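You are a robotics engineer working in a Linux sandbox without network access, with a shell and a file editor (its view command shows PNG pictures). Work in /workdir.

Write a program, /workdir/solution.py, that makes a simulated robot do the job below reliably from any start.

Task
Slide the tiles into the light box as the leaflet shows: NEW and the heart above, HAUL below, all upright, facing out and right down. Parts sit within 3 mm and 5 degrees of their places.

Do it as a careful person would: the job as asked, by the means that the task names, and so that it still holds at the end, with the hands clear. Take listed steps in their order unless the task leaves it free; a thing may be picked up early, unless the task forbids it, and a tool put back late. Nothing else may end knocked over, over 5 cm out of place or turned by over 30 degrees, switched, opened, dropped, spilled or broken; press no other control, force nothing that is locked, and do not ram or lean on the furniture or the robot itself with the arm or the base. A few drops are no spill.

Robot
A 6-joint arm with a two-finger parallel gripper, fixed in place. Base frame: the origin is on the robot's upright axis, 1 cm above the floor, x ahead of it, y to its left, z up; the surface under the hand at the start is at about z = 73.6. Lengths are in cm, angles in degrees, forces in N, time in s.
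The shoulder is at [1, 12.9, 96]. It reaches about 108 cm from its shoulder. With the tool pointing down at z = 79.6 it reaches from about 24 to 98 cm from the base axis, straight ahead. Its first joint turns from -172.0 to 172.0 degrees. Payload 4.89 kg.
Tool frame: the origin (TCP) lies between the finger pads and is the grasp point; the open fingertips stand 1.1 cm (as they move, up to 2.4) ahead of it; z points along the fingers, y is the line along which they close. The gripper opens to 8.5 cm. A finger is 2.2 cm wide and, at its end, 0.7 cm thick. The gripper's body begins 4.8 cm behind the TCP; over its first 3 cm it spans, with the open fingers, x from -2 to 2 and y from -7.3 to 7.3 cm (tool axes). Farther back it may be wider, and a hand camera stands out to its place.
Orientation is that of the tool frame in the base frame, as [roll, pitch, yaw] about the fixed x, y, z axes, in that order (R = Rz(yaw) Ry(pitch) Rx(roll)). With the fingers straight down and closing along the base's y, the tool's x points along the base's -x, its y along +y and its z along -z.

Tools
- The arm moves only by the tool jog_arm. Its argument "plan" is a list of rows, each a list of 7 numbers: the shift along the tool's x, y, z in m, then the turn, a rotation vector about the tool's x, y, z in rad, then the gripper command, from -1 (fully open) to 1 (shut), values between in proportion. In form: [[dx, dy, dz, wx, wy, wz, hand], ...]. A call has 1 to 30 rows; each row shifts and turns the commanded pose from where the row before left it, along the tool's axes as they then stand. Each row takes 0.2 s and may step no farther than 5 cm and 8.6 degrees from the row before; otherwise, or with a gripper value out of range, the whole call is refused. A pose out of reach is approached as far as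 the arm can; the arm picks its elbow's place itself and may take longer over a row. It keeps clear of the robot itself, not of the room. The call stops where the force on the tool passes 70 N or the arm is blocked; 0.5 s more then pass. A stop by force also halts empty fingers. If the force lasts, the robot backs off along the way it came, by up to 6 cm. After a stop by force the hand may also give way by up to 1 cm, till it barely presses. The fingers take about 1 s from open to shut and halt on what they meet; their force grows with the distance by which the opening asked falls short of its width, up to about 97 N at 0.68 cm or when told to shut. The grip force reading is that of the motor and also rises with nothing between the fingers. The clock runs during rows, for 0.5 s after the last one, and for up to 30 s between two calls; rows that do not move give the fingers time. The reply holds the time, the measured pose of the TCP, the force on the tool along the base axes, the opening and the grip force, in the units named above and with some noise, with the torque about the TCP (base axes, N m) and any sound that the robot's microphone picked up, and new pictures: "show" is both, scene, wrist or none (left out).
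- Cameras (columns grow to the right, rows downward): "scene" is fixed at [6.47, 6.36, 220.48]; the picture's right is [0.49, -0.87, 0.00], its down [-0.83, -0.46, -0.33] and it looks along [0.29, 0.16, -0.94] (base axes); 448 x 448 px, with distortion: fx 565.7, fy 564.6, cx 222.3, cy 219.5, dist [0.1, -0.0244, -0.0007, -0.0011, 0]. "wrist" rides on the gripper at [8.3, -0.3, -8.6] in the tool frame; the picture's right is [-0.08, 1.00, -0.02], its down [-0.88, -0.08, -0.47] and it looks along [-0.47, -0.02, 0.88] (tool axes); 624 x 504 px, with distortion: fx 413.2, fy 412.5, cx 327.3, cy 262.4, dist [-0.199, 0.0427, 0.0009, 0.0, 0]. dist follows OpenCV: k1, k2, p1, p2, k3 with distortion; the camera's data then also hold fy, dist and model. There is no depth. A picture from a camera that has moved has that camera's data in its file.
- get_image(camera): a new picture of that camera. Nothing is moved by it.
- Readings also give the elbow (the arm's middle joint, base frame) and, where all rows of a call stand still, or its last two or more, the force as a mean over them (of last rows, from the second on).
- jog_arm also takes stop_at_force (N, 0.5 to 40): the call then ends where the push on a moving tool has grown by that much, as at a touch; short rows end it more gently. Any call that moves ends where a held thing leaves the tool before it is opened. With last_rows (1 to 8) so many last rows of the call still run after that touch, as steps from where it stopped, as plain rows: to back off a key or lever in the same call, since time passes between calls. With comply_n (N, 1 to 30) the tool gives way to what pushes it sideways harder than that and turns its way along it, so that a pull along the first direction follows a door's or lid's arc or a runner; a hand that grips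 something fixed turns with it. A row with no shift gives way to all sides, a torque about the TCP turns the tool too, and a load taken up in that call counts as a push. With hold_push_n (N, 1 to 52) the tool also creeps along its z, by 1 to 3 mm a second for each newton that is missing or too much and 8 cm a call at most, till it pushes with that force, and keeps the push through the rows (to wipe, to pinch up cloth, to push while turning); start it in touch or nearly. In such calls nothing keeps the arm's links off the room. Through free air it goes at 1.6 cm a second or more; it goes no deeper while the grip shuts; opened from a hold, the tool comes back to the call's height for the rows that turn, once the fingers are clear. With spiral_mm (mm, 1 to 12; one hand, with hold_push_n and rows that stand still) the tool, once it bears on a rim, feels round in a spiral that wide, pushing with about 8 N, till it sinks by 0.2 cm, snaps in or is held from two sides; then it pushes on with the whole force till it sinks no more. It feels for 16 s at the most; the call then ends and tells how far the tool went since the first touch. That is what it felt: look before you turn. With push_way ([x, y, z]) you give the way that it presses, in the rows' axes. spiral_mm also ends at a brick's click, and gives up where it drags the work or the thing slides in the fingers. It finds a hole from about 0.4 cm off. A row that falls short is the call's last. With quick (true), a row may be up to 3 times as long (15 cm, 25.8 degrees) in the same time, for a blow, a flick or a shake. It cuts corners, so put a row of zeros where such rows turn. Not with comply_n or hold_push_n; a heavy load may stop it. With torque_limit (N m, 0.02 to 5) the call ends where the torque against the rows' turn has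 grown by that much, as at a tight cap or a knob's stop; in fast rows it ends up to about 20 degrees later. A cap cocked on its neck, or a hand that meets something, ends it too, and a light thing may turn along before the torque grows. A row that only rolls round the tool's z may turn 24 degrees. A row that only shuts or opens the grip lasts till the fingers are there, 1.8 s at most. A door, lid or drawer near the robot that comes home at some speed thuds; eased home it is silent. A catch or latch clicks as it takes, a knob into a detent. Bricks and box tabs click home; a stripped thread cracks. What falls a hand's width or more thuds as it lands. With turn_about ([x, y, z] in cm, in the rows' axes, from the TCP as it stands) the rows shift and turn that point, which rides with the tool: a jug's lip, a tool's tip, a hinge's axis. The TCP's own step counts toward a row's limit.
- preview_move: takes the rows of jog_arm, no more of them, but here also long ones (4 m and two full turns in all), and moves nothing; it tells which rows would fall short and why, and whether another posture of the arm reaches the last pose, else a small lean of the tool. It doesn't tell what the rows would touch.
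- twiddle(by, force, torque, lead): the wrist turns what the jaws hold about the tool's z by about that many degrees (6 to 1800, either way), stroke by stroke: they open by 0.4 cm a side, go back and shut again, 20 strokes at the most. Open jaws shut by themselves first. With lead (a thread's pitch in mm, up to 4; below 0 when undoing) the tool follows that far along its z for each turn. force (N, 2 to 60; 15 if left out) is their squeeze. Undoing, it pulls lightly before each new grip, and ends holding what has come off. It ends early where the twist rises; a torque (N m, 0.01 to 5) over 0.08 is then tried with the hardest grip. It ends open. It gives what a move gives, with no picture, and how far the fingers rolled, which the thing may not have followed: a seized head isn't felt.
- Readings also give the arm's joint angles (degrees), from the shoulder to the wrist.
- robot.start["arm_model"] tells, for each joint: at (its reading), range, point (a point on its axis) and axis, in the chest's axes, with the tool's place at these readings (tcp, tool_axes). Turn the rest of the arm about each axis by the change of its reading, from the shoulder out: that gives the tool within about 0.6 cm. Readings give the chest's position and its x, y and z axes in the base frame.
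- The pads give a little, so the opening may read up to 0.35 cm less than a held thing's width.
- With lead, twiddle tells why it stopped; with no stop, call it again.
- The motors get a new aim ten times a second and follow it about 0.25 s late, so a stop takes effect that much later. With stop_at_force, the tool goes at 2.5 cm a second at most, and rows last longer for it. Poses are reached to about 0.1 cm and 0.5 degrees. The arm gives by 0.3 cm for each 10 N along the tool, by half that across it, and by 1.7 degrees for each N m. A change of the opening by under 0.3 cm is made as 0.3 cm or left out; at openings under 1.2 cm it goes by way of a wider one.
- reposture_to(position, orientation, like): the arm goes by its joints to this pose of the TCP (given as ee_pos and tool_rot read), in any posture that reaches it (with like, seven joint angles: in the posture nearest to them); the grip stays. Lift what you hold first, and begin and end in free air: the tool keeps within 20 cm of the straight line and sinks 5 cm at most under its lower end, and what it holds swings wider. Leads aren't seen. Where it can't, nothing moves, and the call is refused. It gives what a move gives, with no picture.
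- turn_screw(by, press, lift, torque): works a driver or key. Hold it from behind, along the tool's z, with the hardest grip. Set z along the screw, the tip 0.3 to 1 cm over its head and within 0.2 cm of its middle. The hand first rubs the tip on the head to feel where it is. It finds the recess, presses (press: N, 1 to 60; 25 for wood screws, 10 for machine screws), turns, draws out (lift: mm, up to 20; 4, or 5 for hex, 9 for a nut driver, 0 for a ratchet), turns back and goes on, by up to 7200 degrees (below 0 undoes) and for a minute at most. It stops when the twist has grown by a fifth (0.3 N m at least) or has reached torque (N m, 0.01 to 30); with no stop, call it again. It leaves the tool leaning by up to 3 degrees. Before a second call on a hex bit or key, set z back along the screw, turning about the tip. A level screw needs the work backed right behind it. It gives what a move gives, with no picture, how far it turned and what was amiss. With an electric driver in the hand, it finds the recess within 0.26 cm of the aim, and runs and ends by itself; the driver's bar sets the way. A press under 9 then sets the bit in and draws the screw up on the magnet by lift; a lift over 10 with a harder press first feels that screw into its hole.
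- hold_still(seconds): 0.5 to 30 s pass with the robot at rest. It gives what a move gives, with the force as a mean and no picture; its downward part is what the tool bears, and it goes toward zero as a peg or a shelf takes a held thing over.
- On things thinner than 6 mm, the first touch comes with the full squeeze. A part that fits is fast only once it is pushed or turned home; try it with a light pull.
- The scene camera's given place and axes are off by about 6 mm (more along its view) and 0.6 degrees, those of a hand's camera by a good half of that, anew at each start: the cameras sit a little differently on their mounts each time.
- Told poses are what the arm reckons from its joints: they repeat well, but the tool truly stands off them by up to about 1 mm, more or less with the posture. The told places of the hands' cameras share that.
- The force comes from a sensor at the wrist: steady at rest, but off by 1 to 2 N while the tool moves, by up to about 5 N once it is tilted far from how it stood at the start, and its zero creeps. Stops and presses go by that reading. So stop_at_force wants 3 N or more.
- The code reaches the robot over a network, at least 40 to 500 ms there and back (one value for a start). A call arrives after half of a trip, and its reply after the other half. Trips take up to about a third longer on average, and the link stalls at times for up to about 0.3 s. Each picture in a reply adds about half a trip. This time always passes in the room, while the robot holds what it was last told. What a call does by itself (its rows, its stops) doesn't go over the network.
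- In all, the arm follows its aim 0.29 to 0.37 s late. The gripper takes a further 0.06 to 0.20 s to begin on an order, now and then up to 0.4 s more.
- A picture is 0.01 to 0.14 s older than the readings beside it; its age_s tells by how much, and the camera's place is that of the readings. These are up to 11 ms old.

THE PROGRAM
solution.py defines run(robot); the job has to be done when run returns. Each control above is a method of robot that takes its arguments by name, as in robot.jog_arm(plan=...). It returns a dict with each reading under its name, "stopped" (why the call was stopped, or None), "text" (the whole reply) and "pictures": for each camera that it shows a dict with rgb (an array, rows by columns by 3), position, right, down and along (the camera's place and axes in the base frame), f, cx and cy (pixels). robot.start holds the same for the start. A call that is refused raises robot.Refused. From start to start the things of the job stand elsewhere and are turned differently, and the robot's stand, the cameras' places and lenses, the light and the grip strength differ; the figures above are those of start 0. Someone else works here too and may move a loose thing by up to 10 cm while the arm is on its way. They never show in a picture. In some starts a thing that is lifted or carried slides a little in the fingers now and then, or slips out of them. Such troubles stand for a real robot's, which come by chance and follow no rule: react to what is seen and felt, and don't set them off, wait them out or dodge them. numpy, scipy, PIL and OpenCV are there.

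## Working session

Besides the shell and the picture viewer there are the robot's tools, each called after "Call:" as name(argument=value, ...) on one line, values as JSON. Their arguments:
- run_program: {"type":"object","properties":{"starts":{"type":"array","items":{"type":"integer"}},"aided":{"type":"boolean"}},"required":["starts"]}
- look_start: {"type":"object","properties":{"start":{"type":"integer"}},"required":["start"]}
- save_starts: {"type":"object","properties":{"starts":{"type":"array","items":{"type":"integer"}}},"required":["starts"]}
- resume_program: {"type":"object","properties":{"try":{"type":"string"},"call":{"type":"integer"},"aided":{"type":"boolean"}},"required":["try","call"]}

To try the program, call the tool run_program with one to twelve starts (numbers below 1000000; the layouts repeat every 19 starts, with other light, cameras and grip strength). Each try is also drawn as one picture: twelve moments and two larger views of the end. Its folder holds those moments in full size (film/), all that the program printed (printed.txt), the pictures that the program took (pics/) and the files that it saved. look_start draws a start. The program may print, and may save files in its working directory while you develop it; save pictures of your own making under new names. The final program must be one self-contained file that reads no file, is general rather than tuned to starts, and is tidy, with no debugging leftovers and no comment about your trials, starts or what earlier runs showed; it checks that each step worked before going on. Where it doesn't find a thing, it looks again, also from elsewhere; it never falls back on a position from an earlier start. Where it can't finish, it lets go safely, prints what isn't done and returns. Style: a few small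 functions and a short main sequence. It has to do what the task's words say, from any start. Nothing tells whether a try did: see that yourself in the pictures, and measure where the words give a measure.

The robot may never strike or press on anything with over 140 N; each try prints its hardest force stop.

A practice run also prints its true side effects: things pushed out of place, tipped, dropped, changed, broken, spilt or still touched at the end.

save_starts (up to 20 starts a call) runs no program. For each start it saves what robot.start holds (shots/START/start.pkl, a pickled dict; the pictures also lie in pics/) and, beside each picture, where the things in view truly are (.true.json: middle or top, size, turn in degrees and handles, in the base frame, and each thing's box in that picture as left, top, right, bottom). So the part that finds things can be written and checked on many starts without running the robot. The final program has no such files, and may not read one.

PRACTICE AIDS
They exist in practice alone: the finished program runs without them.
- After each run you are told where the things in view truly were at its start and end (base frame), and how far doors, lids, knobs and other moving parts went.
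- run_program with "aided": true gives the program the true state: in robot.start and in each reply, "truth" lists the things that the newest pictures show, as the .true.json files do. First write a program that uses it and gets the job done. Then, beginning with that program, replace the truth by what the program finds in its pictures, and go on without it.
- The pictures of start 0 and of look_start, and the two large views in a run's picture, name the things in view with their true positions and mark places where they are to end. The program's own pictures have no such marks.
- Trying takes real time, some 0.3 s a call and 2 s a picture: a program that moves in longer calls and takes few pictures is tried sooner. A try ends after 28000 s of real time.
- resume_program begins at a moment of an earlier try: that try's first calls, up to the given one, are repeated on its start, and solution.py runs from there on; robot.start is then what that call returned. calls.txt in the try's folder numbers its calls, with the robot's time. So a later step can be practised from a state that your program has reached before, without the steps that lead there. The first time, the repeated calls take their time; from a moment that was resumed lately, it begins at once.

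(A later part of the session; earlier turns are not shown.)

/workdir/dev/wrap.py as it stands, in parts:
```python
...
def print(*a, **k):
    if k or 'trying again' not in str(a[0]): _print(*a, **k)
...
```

View /workdir/runs/027_start3025/film.png

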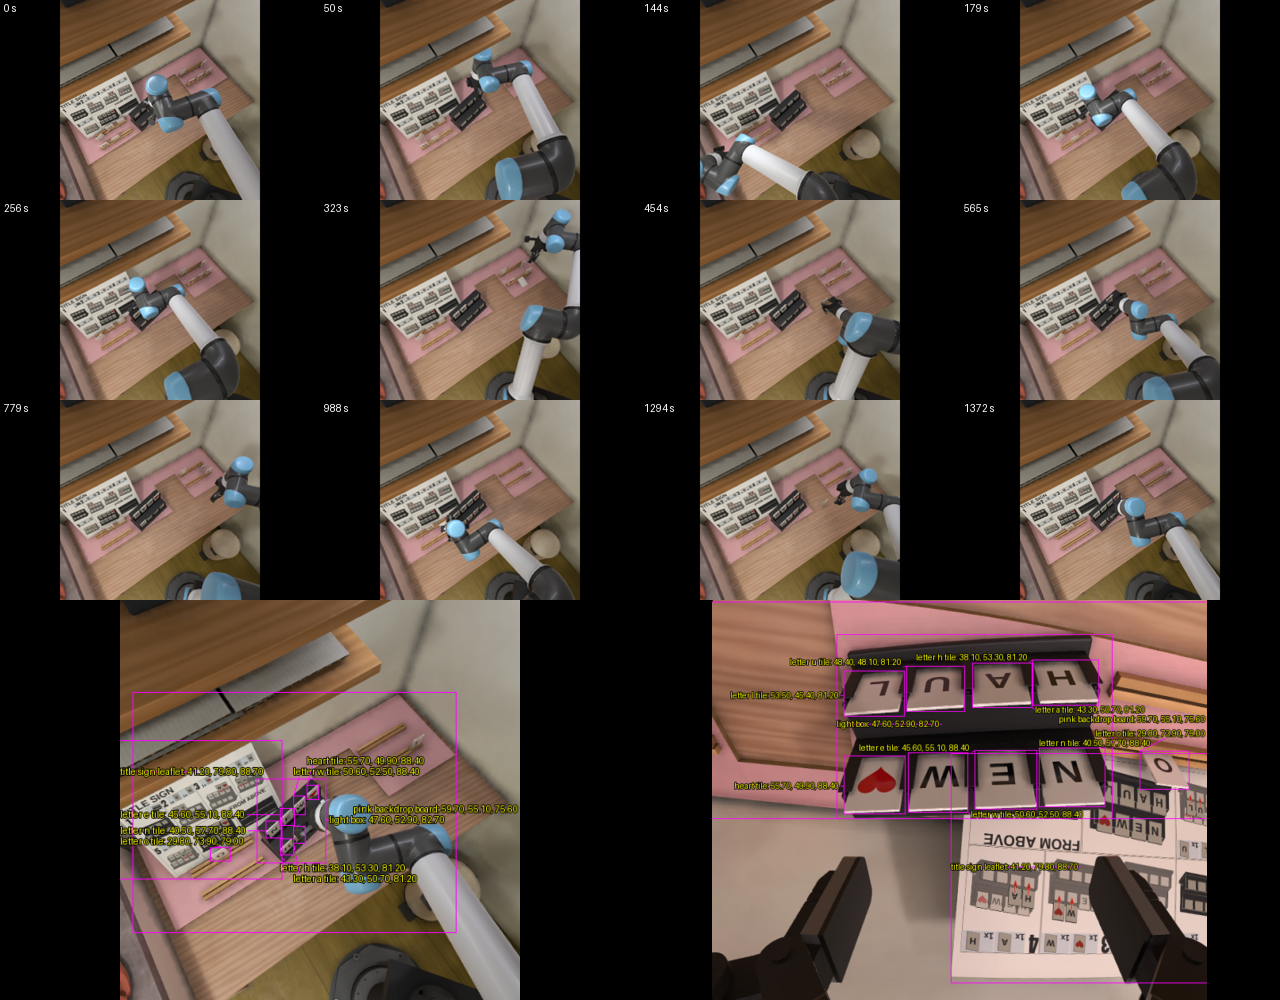

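Call:
run_program(starts=[5001,5002,5003,5004,5005,5006,5007,5008,5009,5010], aided=false)

```text
start 5001: the program ran to its end; ended at 992 s after 466 calls; force stops 0; side effects: none; picture: runs/028_start5001/film.png
truly, at the start (base frame, cm): light box middle [47.6, 52.9, 82.7], turned -27.0 degrees; letter n tile middle [18.3, 72.5, 79.0], turned -40.0 degrees; letter e tile middle [24.4, 67.4, 79.0], turned 140.0 degrees; letter w tile middle [85.3, 25.6, 79.0], turned -40.0 degrees; heart tile middle [79.1, 30.7, 79.0], turned -40.0 degrees; letter h tile middle [21.9, 77.3, 79.0], turned 153.0 degrees; letter a tile middle [97.2, 25.4, 79.0], turned -36.0 degrees; letter u tile middle [85.5, 38.4, 79.0], turned 140.0 degrees; letter l tile middle [36.0, 68.8, 79.0], turned 140.0 degrees
truly, at the end (base frame, cm): light box middle [47.7, 52.9, 82.7], turned -27.0 degrees; letter n tile middle [40.6, 57.7, 88.4], turned -27.0 degrees; letter e tile middle [45.6, 55.1, 88.4], turned -27.0 degrees; letter w tile middle [50.6, 52.4, 88.4], turned -27.0 degrees; heart tile middle [55.8, 49.9, 88.4], turned -27.0 degrees; letter h tile middle [38.3, 53.2, 81.2], turned -28.0 degrees; letter a tile middle [43.3, 50.7, 81.2], turned -27.0 degrees; letter u tile middle [48.4, 48.0, 81.2], turned -27.0 degrees; letter l tile middle [53.5, 45.4, 81.2], turned -27.0 degrees; pink backdrop board middle [59.7, 55.1, 75.6], turned -40.0 degrees; title sign leaflet middle [41.2, 79.8, 88.7], turned -40.0 degrees; letter o tile middle [29.8, 73.9, 79.0], turned -40.0 degrees
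W: the tile is not in the fingers; trying again.
W: the tile is not in the fingers; trying again.
All tiles are seated.

start 5002: the program ran to its end; ended at 621 s after 311 calls; force stops 0; side effects: none; picture: runs/028_start5002/film.png
truly, at the start (base frame, cm): light box middle [48.1, 42.4, 82.4], turned -37.0 degrees; letter n tile middle [97.9, 14.5, 78.7], turned -45.0 degrees; letter e tile middle [84.9, 25.8, 78.7], turned 136.0 degrees; letter w tile middle [25.7, 68.1, 78.7], turned 142.0 degrees; heart tile middle [26.2, 56.3, 78.7], turned 138.0 degrees; letter h tile middle [84.1, 13.4, 78.7], turned -50.0 degrees; letter a tile middle [38.5, 59.5, 78.7], turned 138.0 degrees; letter u tile middle [80.1, 19.8, 78.7], turned 138.0 degrees; letter l tile middle [20.9, 63.8, 78.7], turned 138.0 degrees; pair of orange shorts middle [-14.9, 78.8, 94.0], its own corners (two of the hem, then the upper outer ends) [[-18.5, 76.4, 90.8], [-9.3, 68.7, 90.8], [-1.3, 76.1, 91.2], [-10.1, 87.4, 90.9]], the middle of its top edge [-7.7, 75.3, 90.8], 18% lying open; letter o tile middle [32.5, 64.8, 78.7], turned -42.0 degrees
truly, at the end (base frame, cm): light box middle [48.1, 42.4, 82.4], turned -37.0 degrees; letter n tile middle [41.9, 48.4, 88.1], turned -37.0 degrees; letter e tile middle [46.4, 45.0, 88.1], turned -37.0 degrees; letter w tile middle [51.0, 41.5, 88.1], turned -37.0 degrees; heart tile middle [55.6, 38.1, 88.1], turned -37.0 degrees; letter h tile middle [38.9, 44.4, 80.9], turned -37.0 degrees; letter a tile middle [43.4, 41.0, 80.9], turned -37.0 degrees; letter u tile middle [48.0, 37.5, 80.9], turned -37.0 degrees; letter l tile middle [52.6, 34.1, 80.9], turned -37.0 degrees; pink backdrop board middle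 [61.6, 45.0, 75.4], turned -42.0 degrees; letter o tile middle [32.5, 64.8, 78.7], turned -42.0 degrees; title sign leaflet middle [44.1, 70.3, 88.4], turned -42.0 degrees
All tiles are seated.

start 5003: the program ran to its end; ended at 643 s after 311 calls; force stops 0; side effects: none; picture: runs/028_start5003/film.png
truly, at the start (base frame, cm): light box middle [53.2, 39.1, 83.3], turned -49.0 degrees; letter n tile middle [89.0, 8.0, 79.6], turned 135.0 degrees; letter e tile middle [31.2, 54.2, 79.6], turned -52.0 degrees; letter w tile middle [80.6, 13.4, 79.6], turned -49.0 degrees; heart tile middle [44.4, 56.1, 79.6], turned 135.0 degrees; letter h tile middle [27.2, 61.5, 79.6], turned -45.0 degrees; letter a tile middle [90.5, 20.8, 79.6], turned -45.0 degrees; letter u tile middle [33.2, 67.5, 79.6], turned -45.0 degrees; letter l tile middle [103.1, 8.0, 79.6], turned 135.0 degrees; title sign leaflet middle [50.7, 66.5, 89.3], turned -45.0 degrees; letter o tile middle [38.8, 61.8, 79.6], turned -45.0 degrees; pink backdrop board middle [66.6, 40.0, 76.3], turned -45.0 degrees
truly, at the end (base frame, cm): light box middle [53.2, 39.1, 83.3], turned -49.0 degrees; letter n tile middle [48.3, 46.1, 89.0], turned -49.0 degrees; letter e tile middle [52.1, 41.9, 89.0], turned -49.0 degrees; letter w tile middle [55.9, 37.6, 89.0], turned -49.0 degrees; heart tile middle [59.6, 33.3, 89.0], turned -49.0 degrees; letter h tile middle [44.6, 42.8, 81.8], turned -49.0 degrees; letter a tile middle [48.3, 38.6, 81.8], turned -49.0 degrees; letter u tile middle [52.1, 34.2, 81.8], turned -49.0 degrees; letter l tile middle [55.9, 30.0, 81.8], turned -49.0 degrees; pink backdrop board middle [66.6, 40.0, 76.3], turned -45.0 degrees;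 title sign leaflet middle [50.7, 66.5, 89.3], turned -45.0 degrees; letter o tile middle [38.8, 61.8, 79.6], turned -45.0 degrees
All tiles are seated.

start 5004: the program ran to its end; ended at 640 s after 304 calls; force stops 0; side effects: none; picture: runs/028_start5004/film.png
truly, at the start (base frame, cm): light box middle [57.5, 34.0, 82.1], turned -47.0 degrees; letter n tile middle [31.7, 60.2, 78.4], turned -50.0 degrees; letter e tile middle [89.3, 12.1, 78.4], turned 140.0 degrees; letter w tile middle [36.8, 54.0, 78.4], turned -51.0 degrees; heart tile middle [88.7, 1.6, 78.4], turned 130.0 degrees; letter h tile middle [101.5, 1.8, 78.4], turned -50.0 degrees; letter a tile middle [48.4, 53.3, 78.4], turned -50.0 degrees; letter u tile middle [38.2, 65.6, 78.4], turned 130.0 degrees; letter l tile middle [83.6, 7.8, 78.4], turned -50.0 degrees
truly, at the end (base frame, cm): light box middle [57.5, 34.0, 82.1], turned -47.0 degrees; letter n tile middle [52.5, 41.0, 87.8], turned -48.0 degrees; letter e tile middle [56.3, 36.8, 87.8], turned -48.0 degrees; letter w tile middle [60.2, 32.6, 87.8], turned -48.0 degrees; heart tile middle [64.1, 28.3, 87.8], turned -48.0 degrees; letter h tile middle [48.8, 37.6, 80.6], turned -47.0 degrees; letter a tile middle [52.6, 33.4, 80.6], turned -47.0 degrees; letter u tile middle [56.5, 29.2, 80.6], turned -47.0 degrees; letter l tile middle [60.4, 24.9, 80.6], turned -47.0 degrees; pink backdrop board middle [69.1, 35.4, 75.1], turned -50.0 degrees; title sign leaflet middle [55.6, 63.1, 88.1], turned -50.0 degrees; letter o tile middle [43.3, 59.5, 78.4], turned -50.0 degrees
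truly, parts that move: white carton right bottom flap turns from 90 (shut) to 0 (open) degrees: -0 at the start, -0 to -0 on the way, -0 at the end; white carton back bottom flap turns from 90 (shut) to 0 (open) degrees: 0 at the start, 0 to 0 on the way, 0 at the end; white carton front bottom flap turns from 90 (shut) to 0 (open) degrees: 0 at the start, 0 to 0 on the way, 0 at the end; white carton left bottom flap turns from 90 (shut) to 0 (open) degrees: 0 at the start, 0 to 0 on the way, 0 at the end
All tiles are seated.

start 5005: the program ran to its end; ended at 743 s after 338 calls; force stops 0; side effects: none; picture: runs/028_start5005/film.png
truly, at the start (base frame, cm): light box middle [35.5, 43.3, 82.6], turned -52.0 degrees; letter n tile middle [73.6, 16.7, 78.9], turned 139.0 degrees; letter e tile middle [13.7, 72.0, 78.9], turned 139.0 degrees; letter w tile middle [25.7, 61.5, 78.9], turned -41.0 degrees; heart tile middle [12.7, 57.9, 78.9], turned 119.0 degrees; letter h tile middle [74.2, 29.5, 78.9], turned 139.0 degrees; letter a tile middle [65.4, 20.6, 78.9], turned 131.0 degrees; letter u tile middle [8.1, 65.6, 78.9], turned -41.0 degrees; letter l tile middle [86.2, 18.9, 78.9], turned 139.0 degrees; pink backdrop board middle [49.0, 47.0, 75.5], turned -41.0 degrees; title sign leaflet middle [31.2, 72.3, 88.5], turned -41.0 degrees; white carton right bottom flap middle [38.9, 43.1, 148.4], turned to -0.0 degrees (shut 90.0, open 0.0); white carton back bottom flap middle [38.0, 43.4, 149.1], turned to 0.0 degrees (shut 90.0, open 0.0)
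truly, at the end (base frame, cm): light box middle [35.5, 43.3, 82.6], turned -52.0 degrees; letter n tile middle [31.0, 50.7, 88.3], turned -52.0 degrees; letter e tile middle [34.5, 46.2, 88.3], turned -52.0 degrees; letter w tile middle [38.1, 41.6, 88.3], turned -52.0 degrees; heart tile middle [41.5, 37.2, 88.3], turned -52.0 degrees; letter h tile middle [27.1, 47.6, 81.1], turned -52.0 degrees; letter a tile middle [30.6, 43.1, 81.1], turned -52.0 degrees; letter u tile middle [34.1, 38.6, 81.1], turned -52.0 degrees; letter l tile middle [37.6, 34.1, 81.1], turned -52.0 degrees; pink backdrop board middle [49.0, 47.0, 75.5], turned -41.0 degrees; letter o tile middle [19.7, 66.7, 78.9], turned -41.0 degrees; title sign leaflet middle [31.3, 72.3, 88.5], turned -41.0 degrees
truly, parts that move: white carton right bottom flap turns from 90 (shut) to 0 (open) degrees: -0 at the start, -0 to -0 on the way, -0 at the end; white carton back bottom flap turns from 90 (shut) to 0 (open) degrees: 0 at the start, 0 to 0 on the way, 0 at the end; white carton front bottom flap turns from 90 (shut) to 0 (open) degrees: 0 at the start, 0 to 0 on the way, 0 at the end; white carton left bottom flap turns from 90 (shut) to 0 (open) degrees: 0 at the start, 0 to 0 on the way, 0 at the end; top sink unit drawer slides from 0 (shut) to 475 (open) mm: 0 at the start, 0 to 0 on the way, 0 at the end
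L: the tile is not in the fingers; trying again.
All tiles are seated.

start 5006: the program ran to its end; ended at 710 s after 317 calls; force stops 0; side effects: none; picture: runs/028_start5006/film.png
truly, at the start (base frame, cm): light box middle [47.7, 37.3, 83.0], turned -46.0 degrees; letter n tile middle [95.0, 6.4, 79.3], turned 126.0 degrees; letter e tile middle [30.4, 68.6, 79.3], turned 130.0 degrees; letter w tile middle [81.0, 4.7, 79.3], turned 130.0 degrees; heart tile middle [40.7, 56.3, 79.3], turned 130.0 degrees; letter h tile middle [75.9, 10.8, 79.3], turned 130.0 degrees; letter a tile middle [29.0, 57.0, 79.3], turned 130.0 degrees; letter u tile middle [23.9, 63.2, 79.3], turned 130.0 degrees; letter l tile middle [81.5, 16.0, 79.3], turned 129.0 degrees; white carton right bottom flap middle [51.7, 37.7, 148.8], turned to -0.0 degrees (shut 90.0, open 0.0); white carton back bottom flap middle [50.8, 38.1, 149.5], turned to 0.0 degrees (shut 90.0, open 0.0); pink backdrop board middle [61.4, 38.4, 75.9], turned -50.0 degrees; white carton front bottom flap middle [39.0, 52.1, 148.5], turned to 0.0 degrees (shut 90.0, open 0.0); white carton left bottom flap middle [38.7, 53.0, 149.2], turned to 0.0 degrees (shut 90.0, open 0.0); title sign leaflet middle [47.8, 66.1, 88.9], turned -50.0 degrees
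truly, at the end (base frame, cm): light box middle [47.7, 37.3, 83.0], turned -46.0 degrees; letter n tile middle [42.5, 44.2, 88.7], turned -46.0 degrees; letter e tile middle [46.5, 40.1, 88.7], turned -46.0 degrees; letter w tile middle [50.4, 36.0, 88.7], turned -46.0 degrees; heart tile middle [54.4, 31.8, 88.7], turned -46.0 degrees; letter h tile middle [38.8, 40.8, 81.5], turned -47.0 degrees; letter a tile middle [42.8, 36.7, 81.5], turned -46.0 degrees; letter u tile middle [46.8, 32.5, 81.5], turned -46.0 degrees; letter l tile middle [50.8, 28.4, 81.5], turned -46.0 degrees; pink backdrop board middle [61.4, 38.4, 75.9], turned -50.0 degrees; title sign leaflet middle [47.8, 66.1, 88.9], turned -50.0 degrees; letter o tile middle [35.6, 62.4, 79.3], turned -50.0 degrees
truly, parts that move: white carton right bottom flap turns from 90 (shut) to 0 (open) degrees: -0 at the start, -0 to -0 on the way, -0 at the end; white carton back bottom flap turns from 90 (shut) to 0 (open) degrees: 0 at the start, 0 to 0 on the way, 0 at the end; white carton front bottom flap turns from 90 (shut) to 0 (open) degrees: 0 at the start, 0 to 0 on the way, 0 at the end; white carton left bottom flap turns from 90 (shut) to 0 (open) degrees: 0 at the start, 0 to 0 on the way, 0 at the end
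All tiles are seated.

start 5007: the program ran to its end; ended at 729 s after 317 calls; force stops 0; side effects: none; picture: runs/028_start5007/film.png
truly, at the start (base frame, cm): light box middle [55.0, 46.1, 82.1], turned -37.0 degrees; letter n tile middle [43.1, 60.6, 78.4], turned -46.0 degrees; letter e tile middle [85.2, 21.5, 78.4], turned 137.0 degrees; letter w tile middle [27.3, 67.3, 78.4], turned 137.0 degrees; heart tile middle [31.6, 59.8, 78.4], turned 118.0 degrees; letter h tile middle [90.2, 27.0, 78.4], turned 141.0 degrees; letter a tile middle [33.2, 73.5, 78.4], turned 137.0 degrees; letter u tile middle [91.0, 16.0, 78.4], turned -43.0 degrees; letter l tile middle [102.6, 16.1, 78.4], turned 143.0 degrees; letter o tile middle [39.0, 68.0, 78.4], turned -43.0 degrees
truly, at the end (base frame, cm): light box middle [54.9, 46.1, 82.1], turned -38.0 degrees; letter n tile middle [48.7, 52.1, 87.8], turned -38.0 degrees; letter e tile middle [53.3, 48.6, 87.8], turned -38.0 degrees; letter w tile middle [57.8, 45.1, 87.8], turned -38.0 degrees; heart tile middle [62.4, 41.6, 87.8], turned -37.0 degrees; letter h tile middle [45.7, 48.1, 80.6], turned -38.0 degrees; letter a tile middle [50.2, 44.7, 80.6], turned -38.0 degrees; letter u tile middle [54.8, 41.1, 80.6], turned -38.0 degrees; letter l tile middle [59.3, 37.7, 80.6], turned -38.0 degrees; pink backdrop board middle [67.5, 47.2, 75.0], turned -43.0 degrees; title sign leaflet middle [50.7, 73.1, 88.1], turned -43.0 degrees; letter o tile middle [39.0, 68.0, 78.4], turned -43.0 degrees
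truly, parts that move: white carton right bottom flap turns from 90 (shut) to 0 (open) degrees: -0 at the start, -0 to -0 on the way, -0 at the end; white carton back bottom flap turns from 90 (shut) to 0 (open) degrees: 0 at the start, 0 to 0 on the way, 0 at the end; white carton front bottom flap turns from 90 (shut) to 0 (open) degrees: 0 at the start, 0 to 0 on the way, 0 at the end; white carton left bottom flap turns from 90 (shut) to 0 (open) degrees: 0 at the start, 0 to 0 on the way, 0 at the end
All tiles are seated.

start 5008: the program ran to its end; ended at 981 s after 434 calls; force stops 0; side effects: none; picture: runs/028_start5008/film.png
truly, at the start (base frame, cm): light box middle [56.2, 35.6, 83.2], turned -52.0 degrees; letter n tile middle [36.9, 65.7, 79.5], turned 132.0 degrees; letter e tile middle [83.7, 7.4, 79.5], turned -65.0 degrees; letter w tile middle [92.1, 16.5, 79.5], turned -48.0 degrees; heart tile middle [46.6, 52.4, 79.5], turned 134.0 degrees; letter h tile middle [88.5, 3.2, 79.5], turned -47.0 degrees; letter a tile middle [36.0, 54.0, 79.5], turned 132.0 degrees; letter u tile middle [30.6, 60.0, 79.5], turned 132.0 degrees; letter l tile middle [101.3, 3.4, 79.5], turned -41.0 degrees; letter o tile middle [42.3, 59.7, 79.5], turned -48.0 degrees
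truly, at the end (base frame, cm): light box middle [56.3, 35.6, 83.2], turned -52.0 degrees; letter n tile middle [51.8, 43.0, 88.9], turned -52.0 degrees; letter e tile middle [55.3, 38.5, 88.9], turned -52.0 degrees; letter w tile middle [58.8, 34.0, 88.9], turned -52.0 degrees; heart tile middle [62.4, 29.5, 88.9], turned -52.0 degrees; letter h tile middle [47.9, 39.9, 81.7], turned -52.0 degrees; letter a tile middle [51.4, 35.4, 81.7], turned -52.0 degrees; letter u tile middle [54.9, 30.9, 81.7], turned -52.0 degrees; letter l tile middle [58.4, 26.4, 81.7], turned -52.0 degrees; pink backdrop board middle [69.1, 36.9, 76.1], turned -48.0 degrees; title sign leaflet middle [54.3, 64.0, 89.1], turned -48.0 degrees; letter o tile middle [42.3, 59.7, 79.5], turned -48.0 degrees
L: the tile is not in the fingers; trying again.
L: the tile is not in the fingers; trying again.
All tiles are seated.

start 5009: the program ran to its end; ended at 745 s after 369 calls; force stops 0; side effects: none; picture: runs/028_start5009/film.png
truly, at the start (base frame, cm): light box middle [42.3, 38.5, 82.7], turned -38.0 degrees; letter n tile middle [17.4, 66.7, 79.0], turned -41.0 degrees; letter e tile middle [27.9, 54.7, 79.0], turned 134.0 degrees; letter w tile middle [78.0, 22.6, 79.0], turned -43.0 degrees; heart tile middle [17.9, 55.1, 79.0], turned 139.0 degrees; letter h tile middle [11.9, 60.3, 79.0], turned 139.0 degrees; letter a tile middle [77.8, 11.9, 79.0], turned -41.0 degrees; letter u tile middle [90.4, 14.2, 79.0], turned -41.0 degrees; letter l tile middle [71.7, 17.1, 79.0], turned 139.0 degrees; pink backdrop board middle [52.9, 42.0, 75.6], turned -41.0 degrees; white carton right bottom flap middle [43.4, 39.3, 148.5], turned to -0.0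 degrees (shut 90.0, open 0.0); white carton back bottom flap middle [42.5, 39.6, 149.2], turned to 0.0 degrees (shut 90.0, open 0.0)
truly, at the end (base frame, cm): light box middle [42.3, 38.5, 82.7], turned -38.0 degrees; letter n tile middle [36.2, 44.5, 88.4], turned -38.0 degrees; letter e tile middle [40.7, 41.0, 88.4], turned -38.0 degrees; letter w tile middle [45.2, 37.5, 88.4], turned -38.0 degrees; heart tile middle [49.7, 34.0, 88.4], turned -38.0 degrees; letter h tile middle [33.1, 40.5, 81.2], turned -37.0 degrees; letter a tile middle [37.7, 37.0, 81.2], turned -38.0 degrees; letter u tile middle [42.1, 33.5, 81.2], turned -38.0 degrees; letter l tile middle [46.7, 30.0, 81.2], turned -38.0 degrees; pink backdrop board middle [52.9, 42.0, 75.6], turned -41.0 degrees; title sign leaflet middle [35.0, 67.1, 88.6], turned -41.0 degrees; letter o tile middle [23.5, 61.5, 79.0], turned -41.0 degrees
truly, parts that move: white carton right bottom flap turns from 90 (shut) to 0 (open) degrees: -0 at the start, -0 to -0 on the way, -0 at the end; white carton back bottom flap turns from 90 (shut) to 0 (open) degrees: 0 at the start, 0 to 0 on the way, 0 at the end; white carton front bottom flap turns from 90 (shut) to 0 (open) degrees: 0 at the start, 0 to 0 on the way, 0 at the end; white carton left bottom flap turns from 90 (shut) to 0 (open) degrees: 0 at the start, 0 to 0 on the way, 0 at the end
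W: the tile is not in the fingers; trying again.
All tiles are seated.

start 5010: the program ran to its end; ended at 614 s after 310 calls; force stops 0; side effects: none; picture: runs/028_start5010/film.png
truly, at the start (base frame, cm): light box middle [50.4, 34.3, 82.2], turned -48.0 degrees; letter n tile middle [77.8, 8.5, 78.5], turned -48.0 degrees; letter e tile middle [24.0, 59.0, 78.5], turned 132.0 degrees; letter w tile middle [28.1, 50.9, 78.5], turned 133.0 degrees; heart tile middle [84.2, 4.5, 78.5], turned 134.0 degrees; letter h tile middle [95.9, 3.2, 78.5], turned 132.0 degrees; letter a tile middle [29.1, 63.2, 78.5], turned 135.0 degrees; letter u tile middle [41.0, 52.7, 78.5], turned 132.0 degrees; letter l tile middle [85.3, 15.2, 78.5], turned -48.0 degrees; title sign leaflet middle [47.7, 62.8, 88.2], turned -48.0 degrees; letter o tile middle [35.6, 58.7, 78.5], turned -48.0 degrees; pink backdrop board middle [62.3, 35.6, 75.2], turned -48.0 degrees
truly, at the end (base frame, cm): light box middle [50.4, 34.4, 82.2], turned -48.0 degrees; letter n tile middle [45.5, 41.4, 87.9], turned -48.0 degrees; letter e tile middle [49.3, 37.1, 87.9], turned -48.0 degrees; letter w tile middle [53.1, 32.9, 87.9], turned -48.0 degrees; heart tile middle [56.9, 28.6, 87.9], turned -48.0 degrees; letter h tile middle [41.7, 38.0, 80.7], turned -48.0 degrees; letter a tile middle [45.5, 33.8, 80.7], turned -48.0 degrees; letter u tile middle [49.3, 29.6, 80.7], turned -48.0 degrees; letter l tile middle [53.2, 25.3, 80.7], turned -48.0 degrees; pink backdrop board middle [62.3, 35.6, 75.2], turned -48.0 degrees; title sign leaflet middle [47.7, 62.8, 88.2], turned -48.0 degrees; letter o tile middle [35.6, 58.7, 78.5], turned -48.0 degrees
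All tiles are seated.
```

```bash
cd /workdir && cat > dev/chk.py <<'E'
import numpy as np,sys
S=np.array([(5.7*(c-1.5),y,z) for y,z in((1,5.7),(-4,-1.5)) for c in range(4)])
for l in sys.stdin:
    v=np.array(l.split(),float); n=int(v[0]); v=v[1:].reshape(9,4); b=v[0]; a=np.radians(b[3])
    R=np.array([[np.cos(a),-np.sin(a),0],[np.sin(a),np.cos(a),0],[0,0,1]])
    e=(v[1:,:3]-b[:3])@R-S
    print(n,'max off %.1f mm, max height off %.1f mm, max turn %d deg'%(10*np.linalg.norm(e,axis=1).max(),10*abs(e[:,2]).max(),abs(v[1:,3]-b[3]).max()))
E
python3 dev/chk.py <<'E'
5001 47.7 52.9 82.7 -27 40.6 57.7 88.4 -27 45.6 55.1 88.4 -27 50.6 52.4 88.4 -27 55.8 49.9 88.4 -27 38.3 53.2 81.2 -28 43.3 50.7 81.2 -27 48.4 48.0 81.2 -27 53.5 45.4 81.2 -27
5002 48.1 42.4 82.4 -37 41.9 48.4 88.1 -37 46.4 45.0 88.1 -37 51.0 41.5 88.1 -37 55.6 38.1 88.1 -37 38.9 44.4 80.9 -37 43.4 41.0 80.9 -37 48.0 37.5 80.9 -37 52.6 34.1 80.9 -37
5003 53.2 39.1 83.3 -49 48.3 46.1 89.0 -49 52.1 41.9 89.0 -49 55.9 37.6 89.0 -49 59.6 33.3 89.0 -49 44.6 42.8 81.8 -49 48.3 38.6 81.8 -49 52.1 34.2 81.8 -49 55.9 30.0 81.8 -49
5004 57.5 34.0 82.1 -47 52.5 41.0 87.8 -48 56.3 36.8 87.8 -48 60.2 32.6 87.8 -48 64.1 28.3 87.8 -48 48.8 37.6 80.6 -47 52.6 33.4 80.6 -47 56.5 29.2 80.6 -47 60.4 24.9 80.6 -47
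5005 35.5 43.3 82.6 -52 31.0 50.7 88.3 -52 34.5 46.2 88.3 -52 38.1 41.6 88.3 -52 41.5 37.2 88.3 -52 27.1 47.6 81.1 -52 30.6 43.1 81.1 -52 34.1 38.6 81.1 -52 37.6 34.1 81.1 -52
5006 47.7 37.3 83.0 -46 42.5 44.2 88.7 -46 46.5 40.1 88.7 -46 50.4 36.0 88.7 -46 54.4 31.8 88.7 -46 38.8 40.8 81.5 -47 42.8 36.7 81.5 -46 46.8 32.5 81.5 -46 50.8 28.4 81.5 -46
5007 54.9 46.1 82.1 -38 48.7 52.1 87.8 -38 53.3 48.6 87.8 -38 57.8 45.1 87.8 -38 62.4 41.6 87.8 -37 45.7 48.1 80.6 -38 50.2 44.7 80.6 -38 54.8 41.1 80.6 -38 59.3 37.7 80.6 -38
5008 56.3 35.6 83.2 -52 51.8 43.0 88.9 -52 55.3 38.5 88.9 -52 58.8 34.0 88.9 -52 62.4 29.5 88.9 -52 47.9 39.9 81.7 -52 51.4 35.4 81.7 -52 54.9 30.9 81.7 -52 58.4 26.4 81.7 -52
5009 42.3 38.5 82.7 -38 36.2 44.5 88.4 -38 40.7 41.0 88.4 -38 45.2 37.5 88.4 -38 49.7 34.0 88.4 -38 33.1 40.5 81.2 -37 37.7 37.0 81.2 -38 42.1 33.5 81.2 -38 46.7 30.0 81.2 -38
5010 50.4 34.4 82.2 -48 45.5 41.4 87.9 -48 49.3 37.1 87.9 -48 53.1 32.9 87.9 -48 56.9 28.6 87.9 -48 41.7 38.0 80.7 -48 45.5 33.8 80.7 -48 49.3 29.6 80.7 -48 53.2 25.3 80.7 -48
E
python3 - <<'E'
from PIL import Image, ImageDraw
import glob
ds=sorted(glob.glob('/workdir/runs/028_*')); W=Image.new('RGB',(4*400,3*320))
for i,d in enumerate(ds):
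    im=Image.open(d+'/film.png').crop((712,600,1207,1000)).resize((400,320)); ImageDraw.Draw(im).text((4,4),d[-4:],fill='cyan'); W.paste(im,(i%4*400,i//4*320))
W.save('/workdir/dev/ends028.png')
E
ls runs/028_start5001 runs/028_start5001/pics | head -30
```

```text
5001 max off 1.3 mm, max height off 0.0 mm, max turn 1 deg
5002 max off 0.9 mm, max height off 0.0 mm, max turn 0 deg
5003 max off 1.3 mm, max height off 0.0 mm, max turn 0 deg
5004 max off 1.3 mm, max height off 0.0 mm, max turn 1 deg
5005 max off 0.9 mm, max height off 0.0 mm, max turn 0 deg
5006 max off 1.5 mm, max height off 0.0 mm, max turn 1 deg
5007 max off 1.5 mm, max height off 0.0 mm, max turn 1 deg
5008 max off 0.5 mm, max height off 0.0 mm, max turn 0 deg
5009 max off 1.5 mm, max height off 0.0 mm, max turn 1 deg
5010 max off 1.2 mm, max height off 0.0 mm, max turn 0 deg
runs/028_start5001:
calls.txt
film
film.png
pics
printed.txt
solution.py

runs/028_start5001/pics:
000_scene.json
000_scene.png
000_wrist.json
000_wrist.png
003_wrist.json
003_wrist.png
007_wrist.json
007_wrist.png
010_wrist.json
010_wrist.png
014_wrist.json
014_wrist.png
017_wrist.json
017_wrist.png
021_wrist.json
021_wrist.png
025_wrist.json
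025_wrist.png
028_wrist.json
028_wrist.png
032_wrist.json
```

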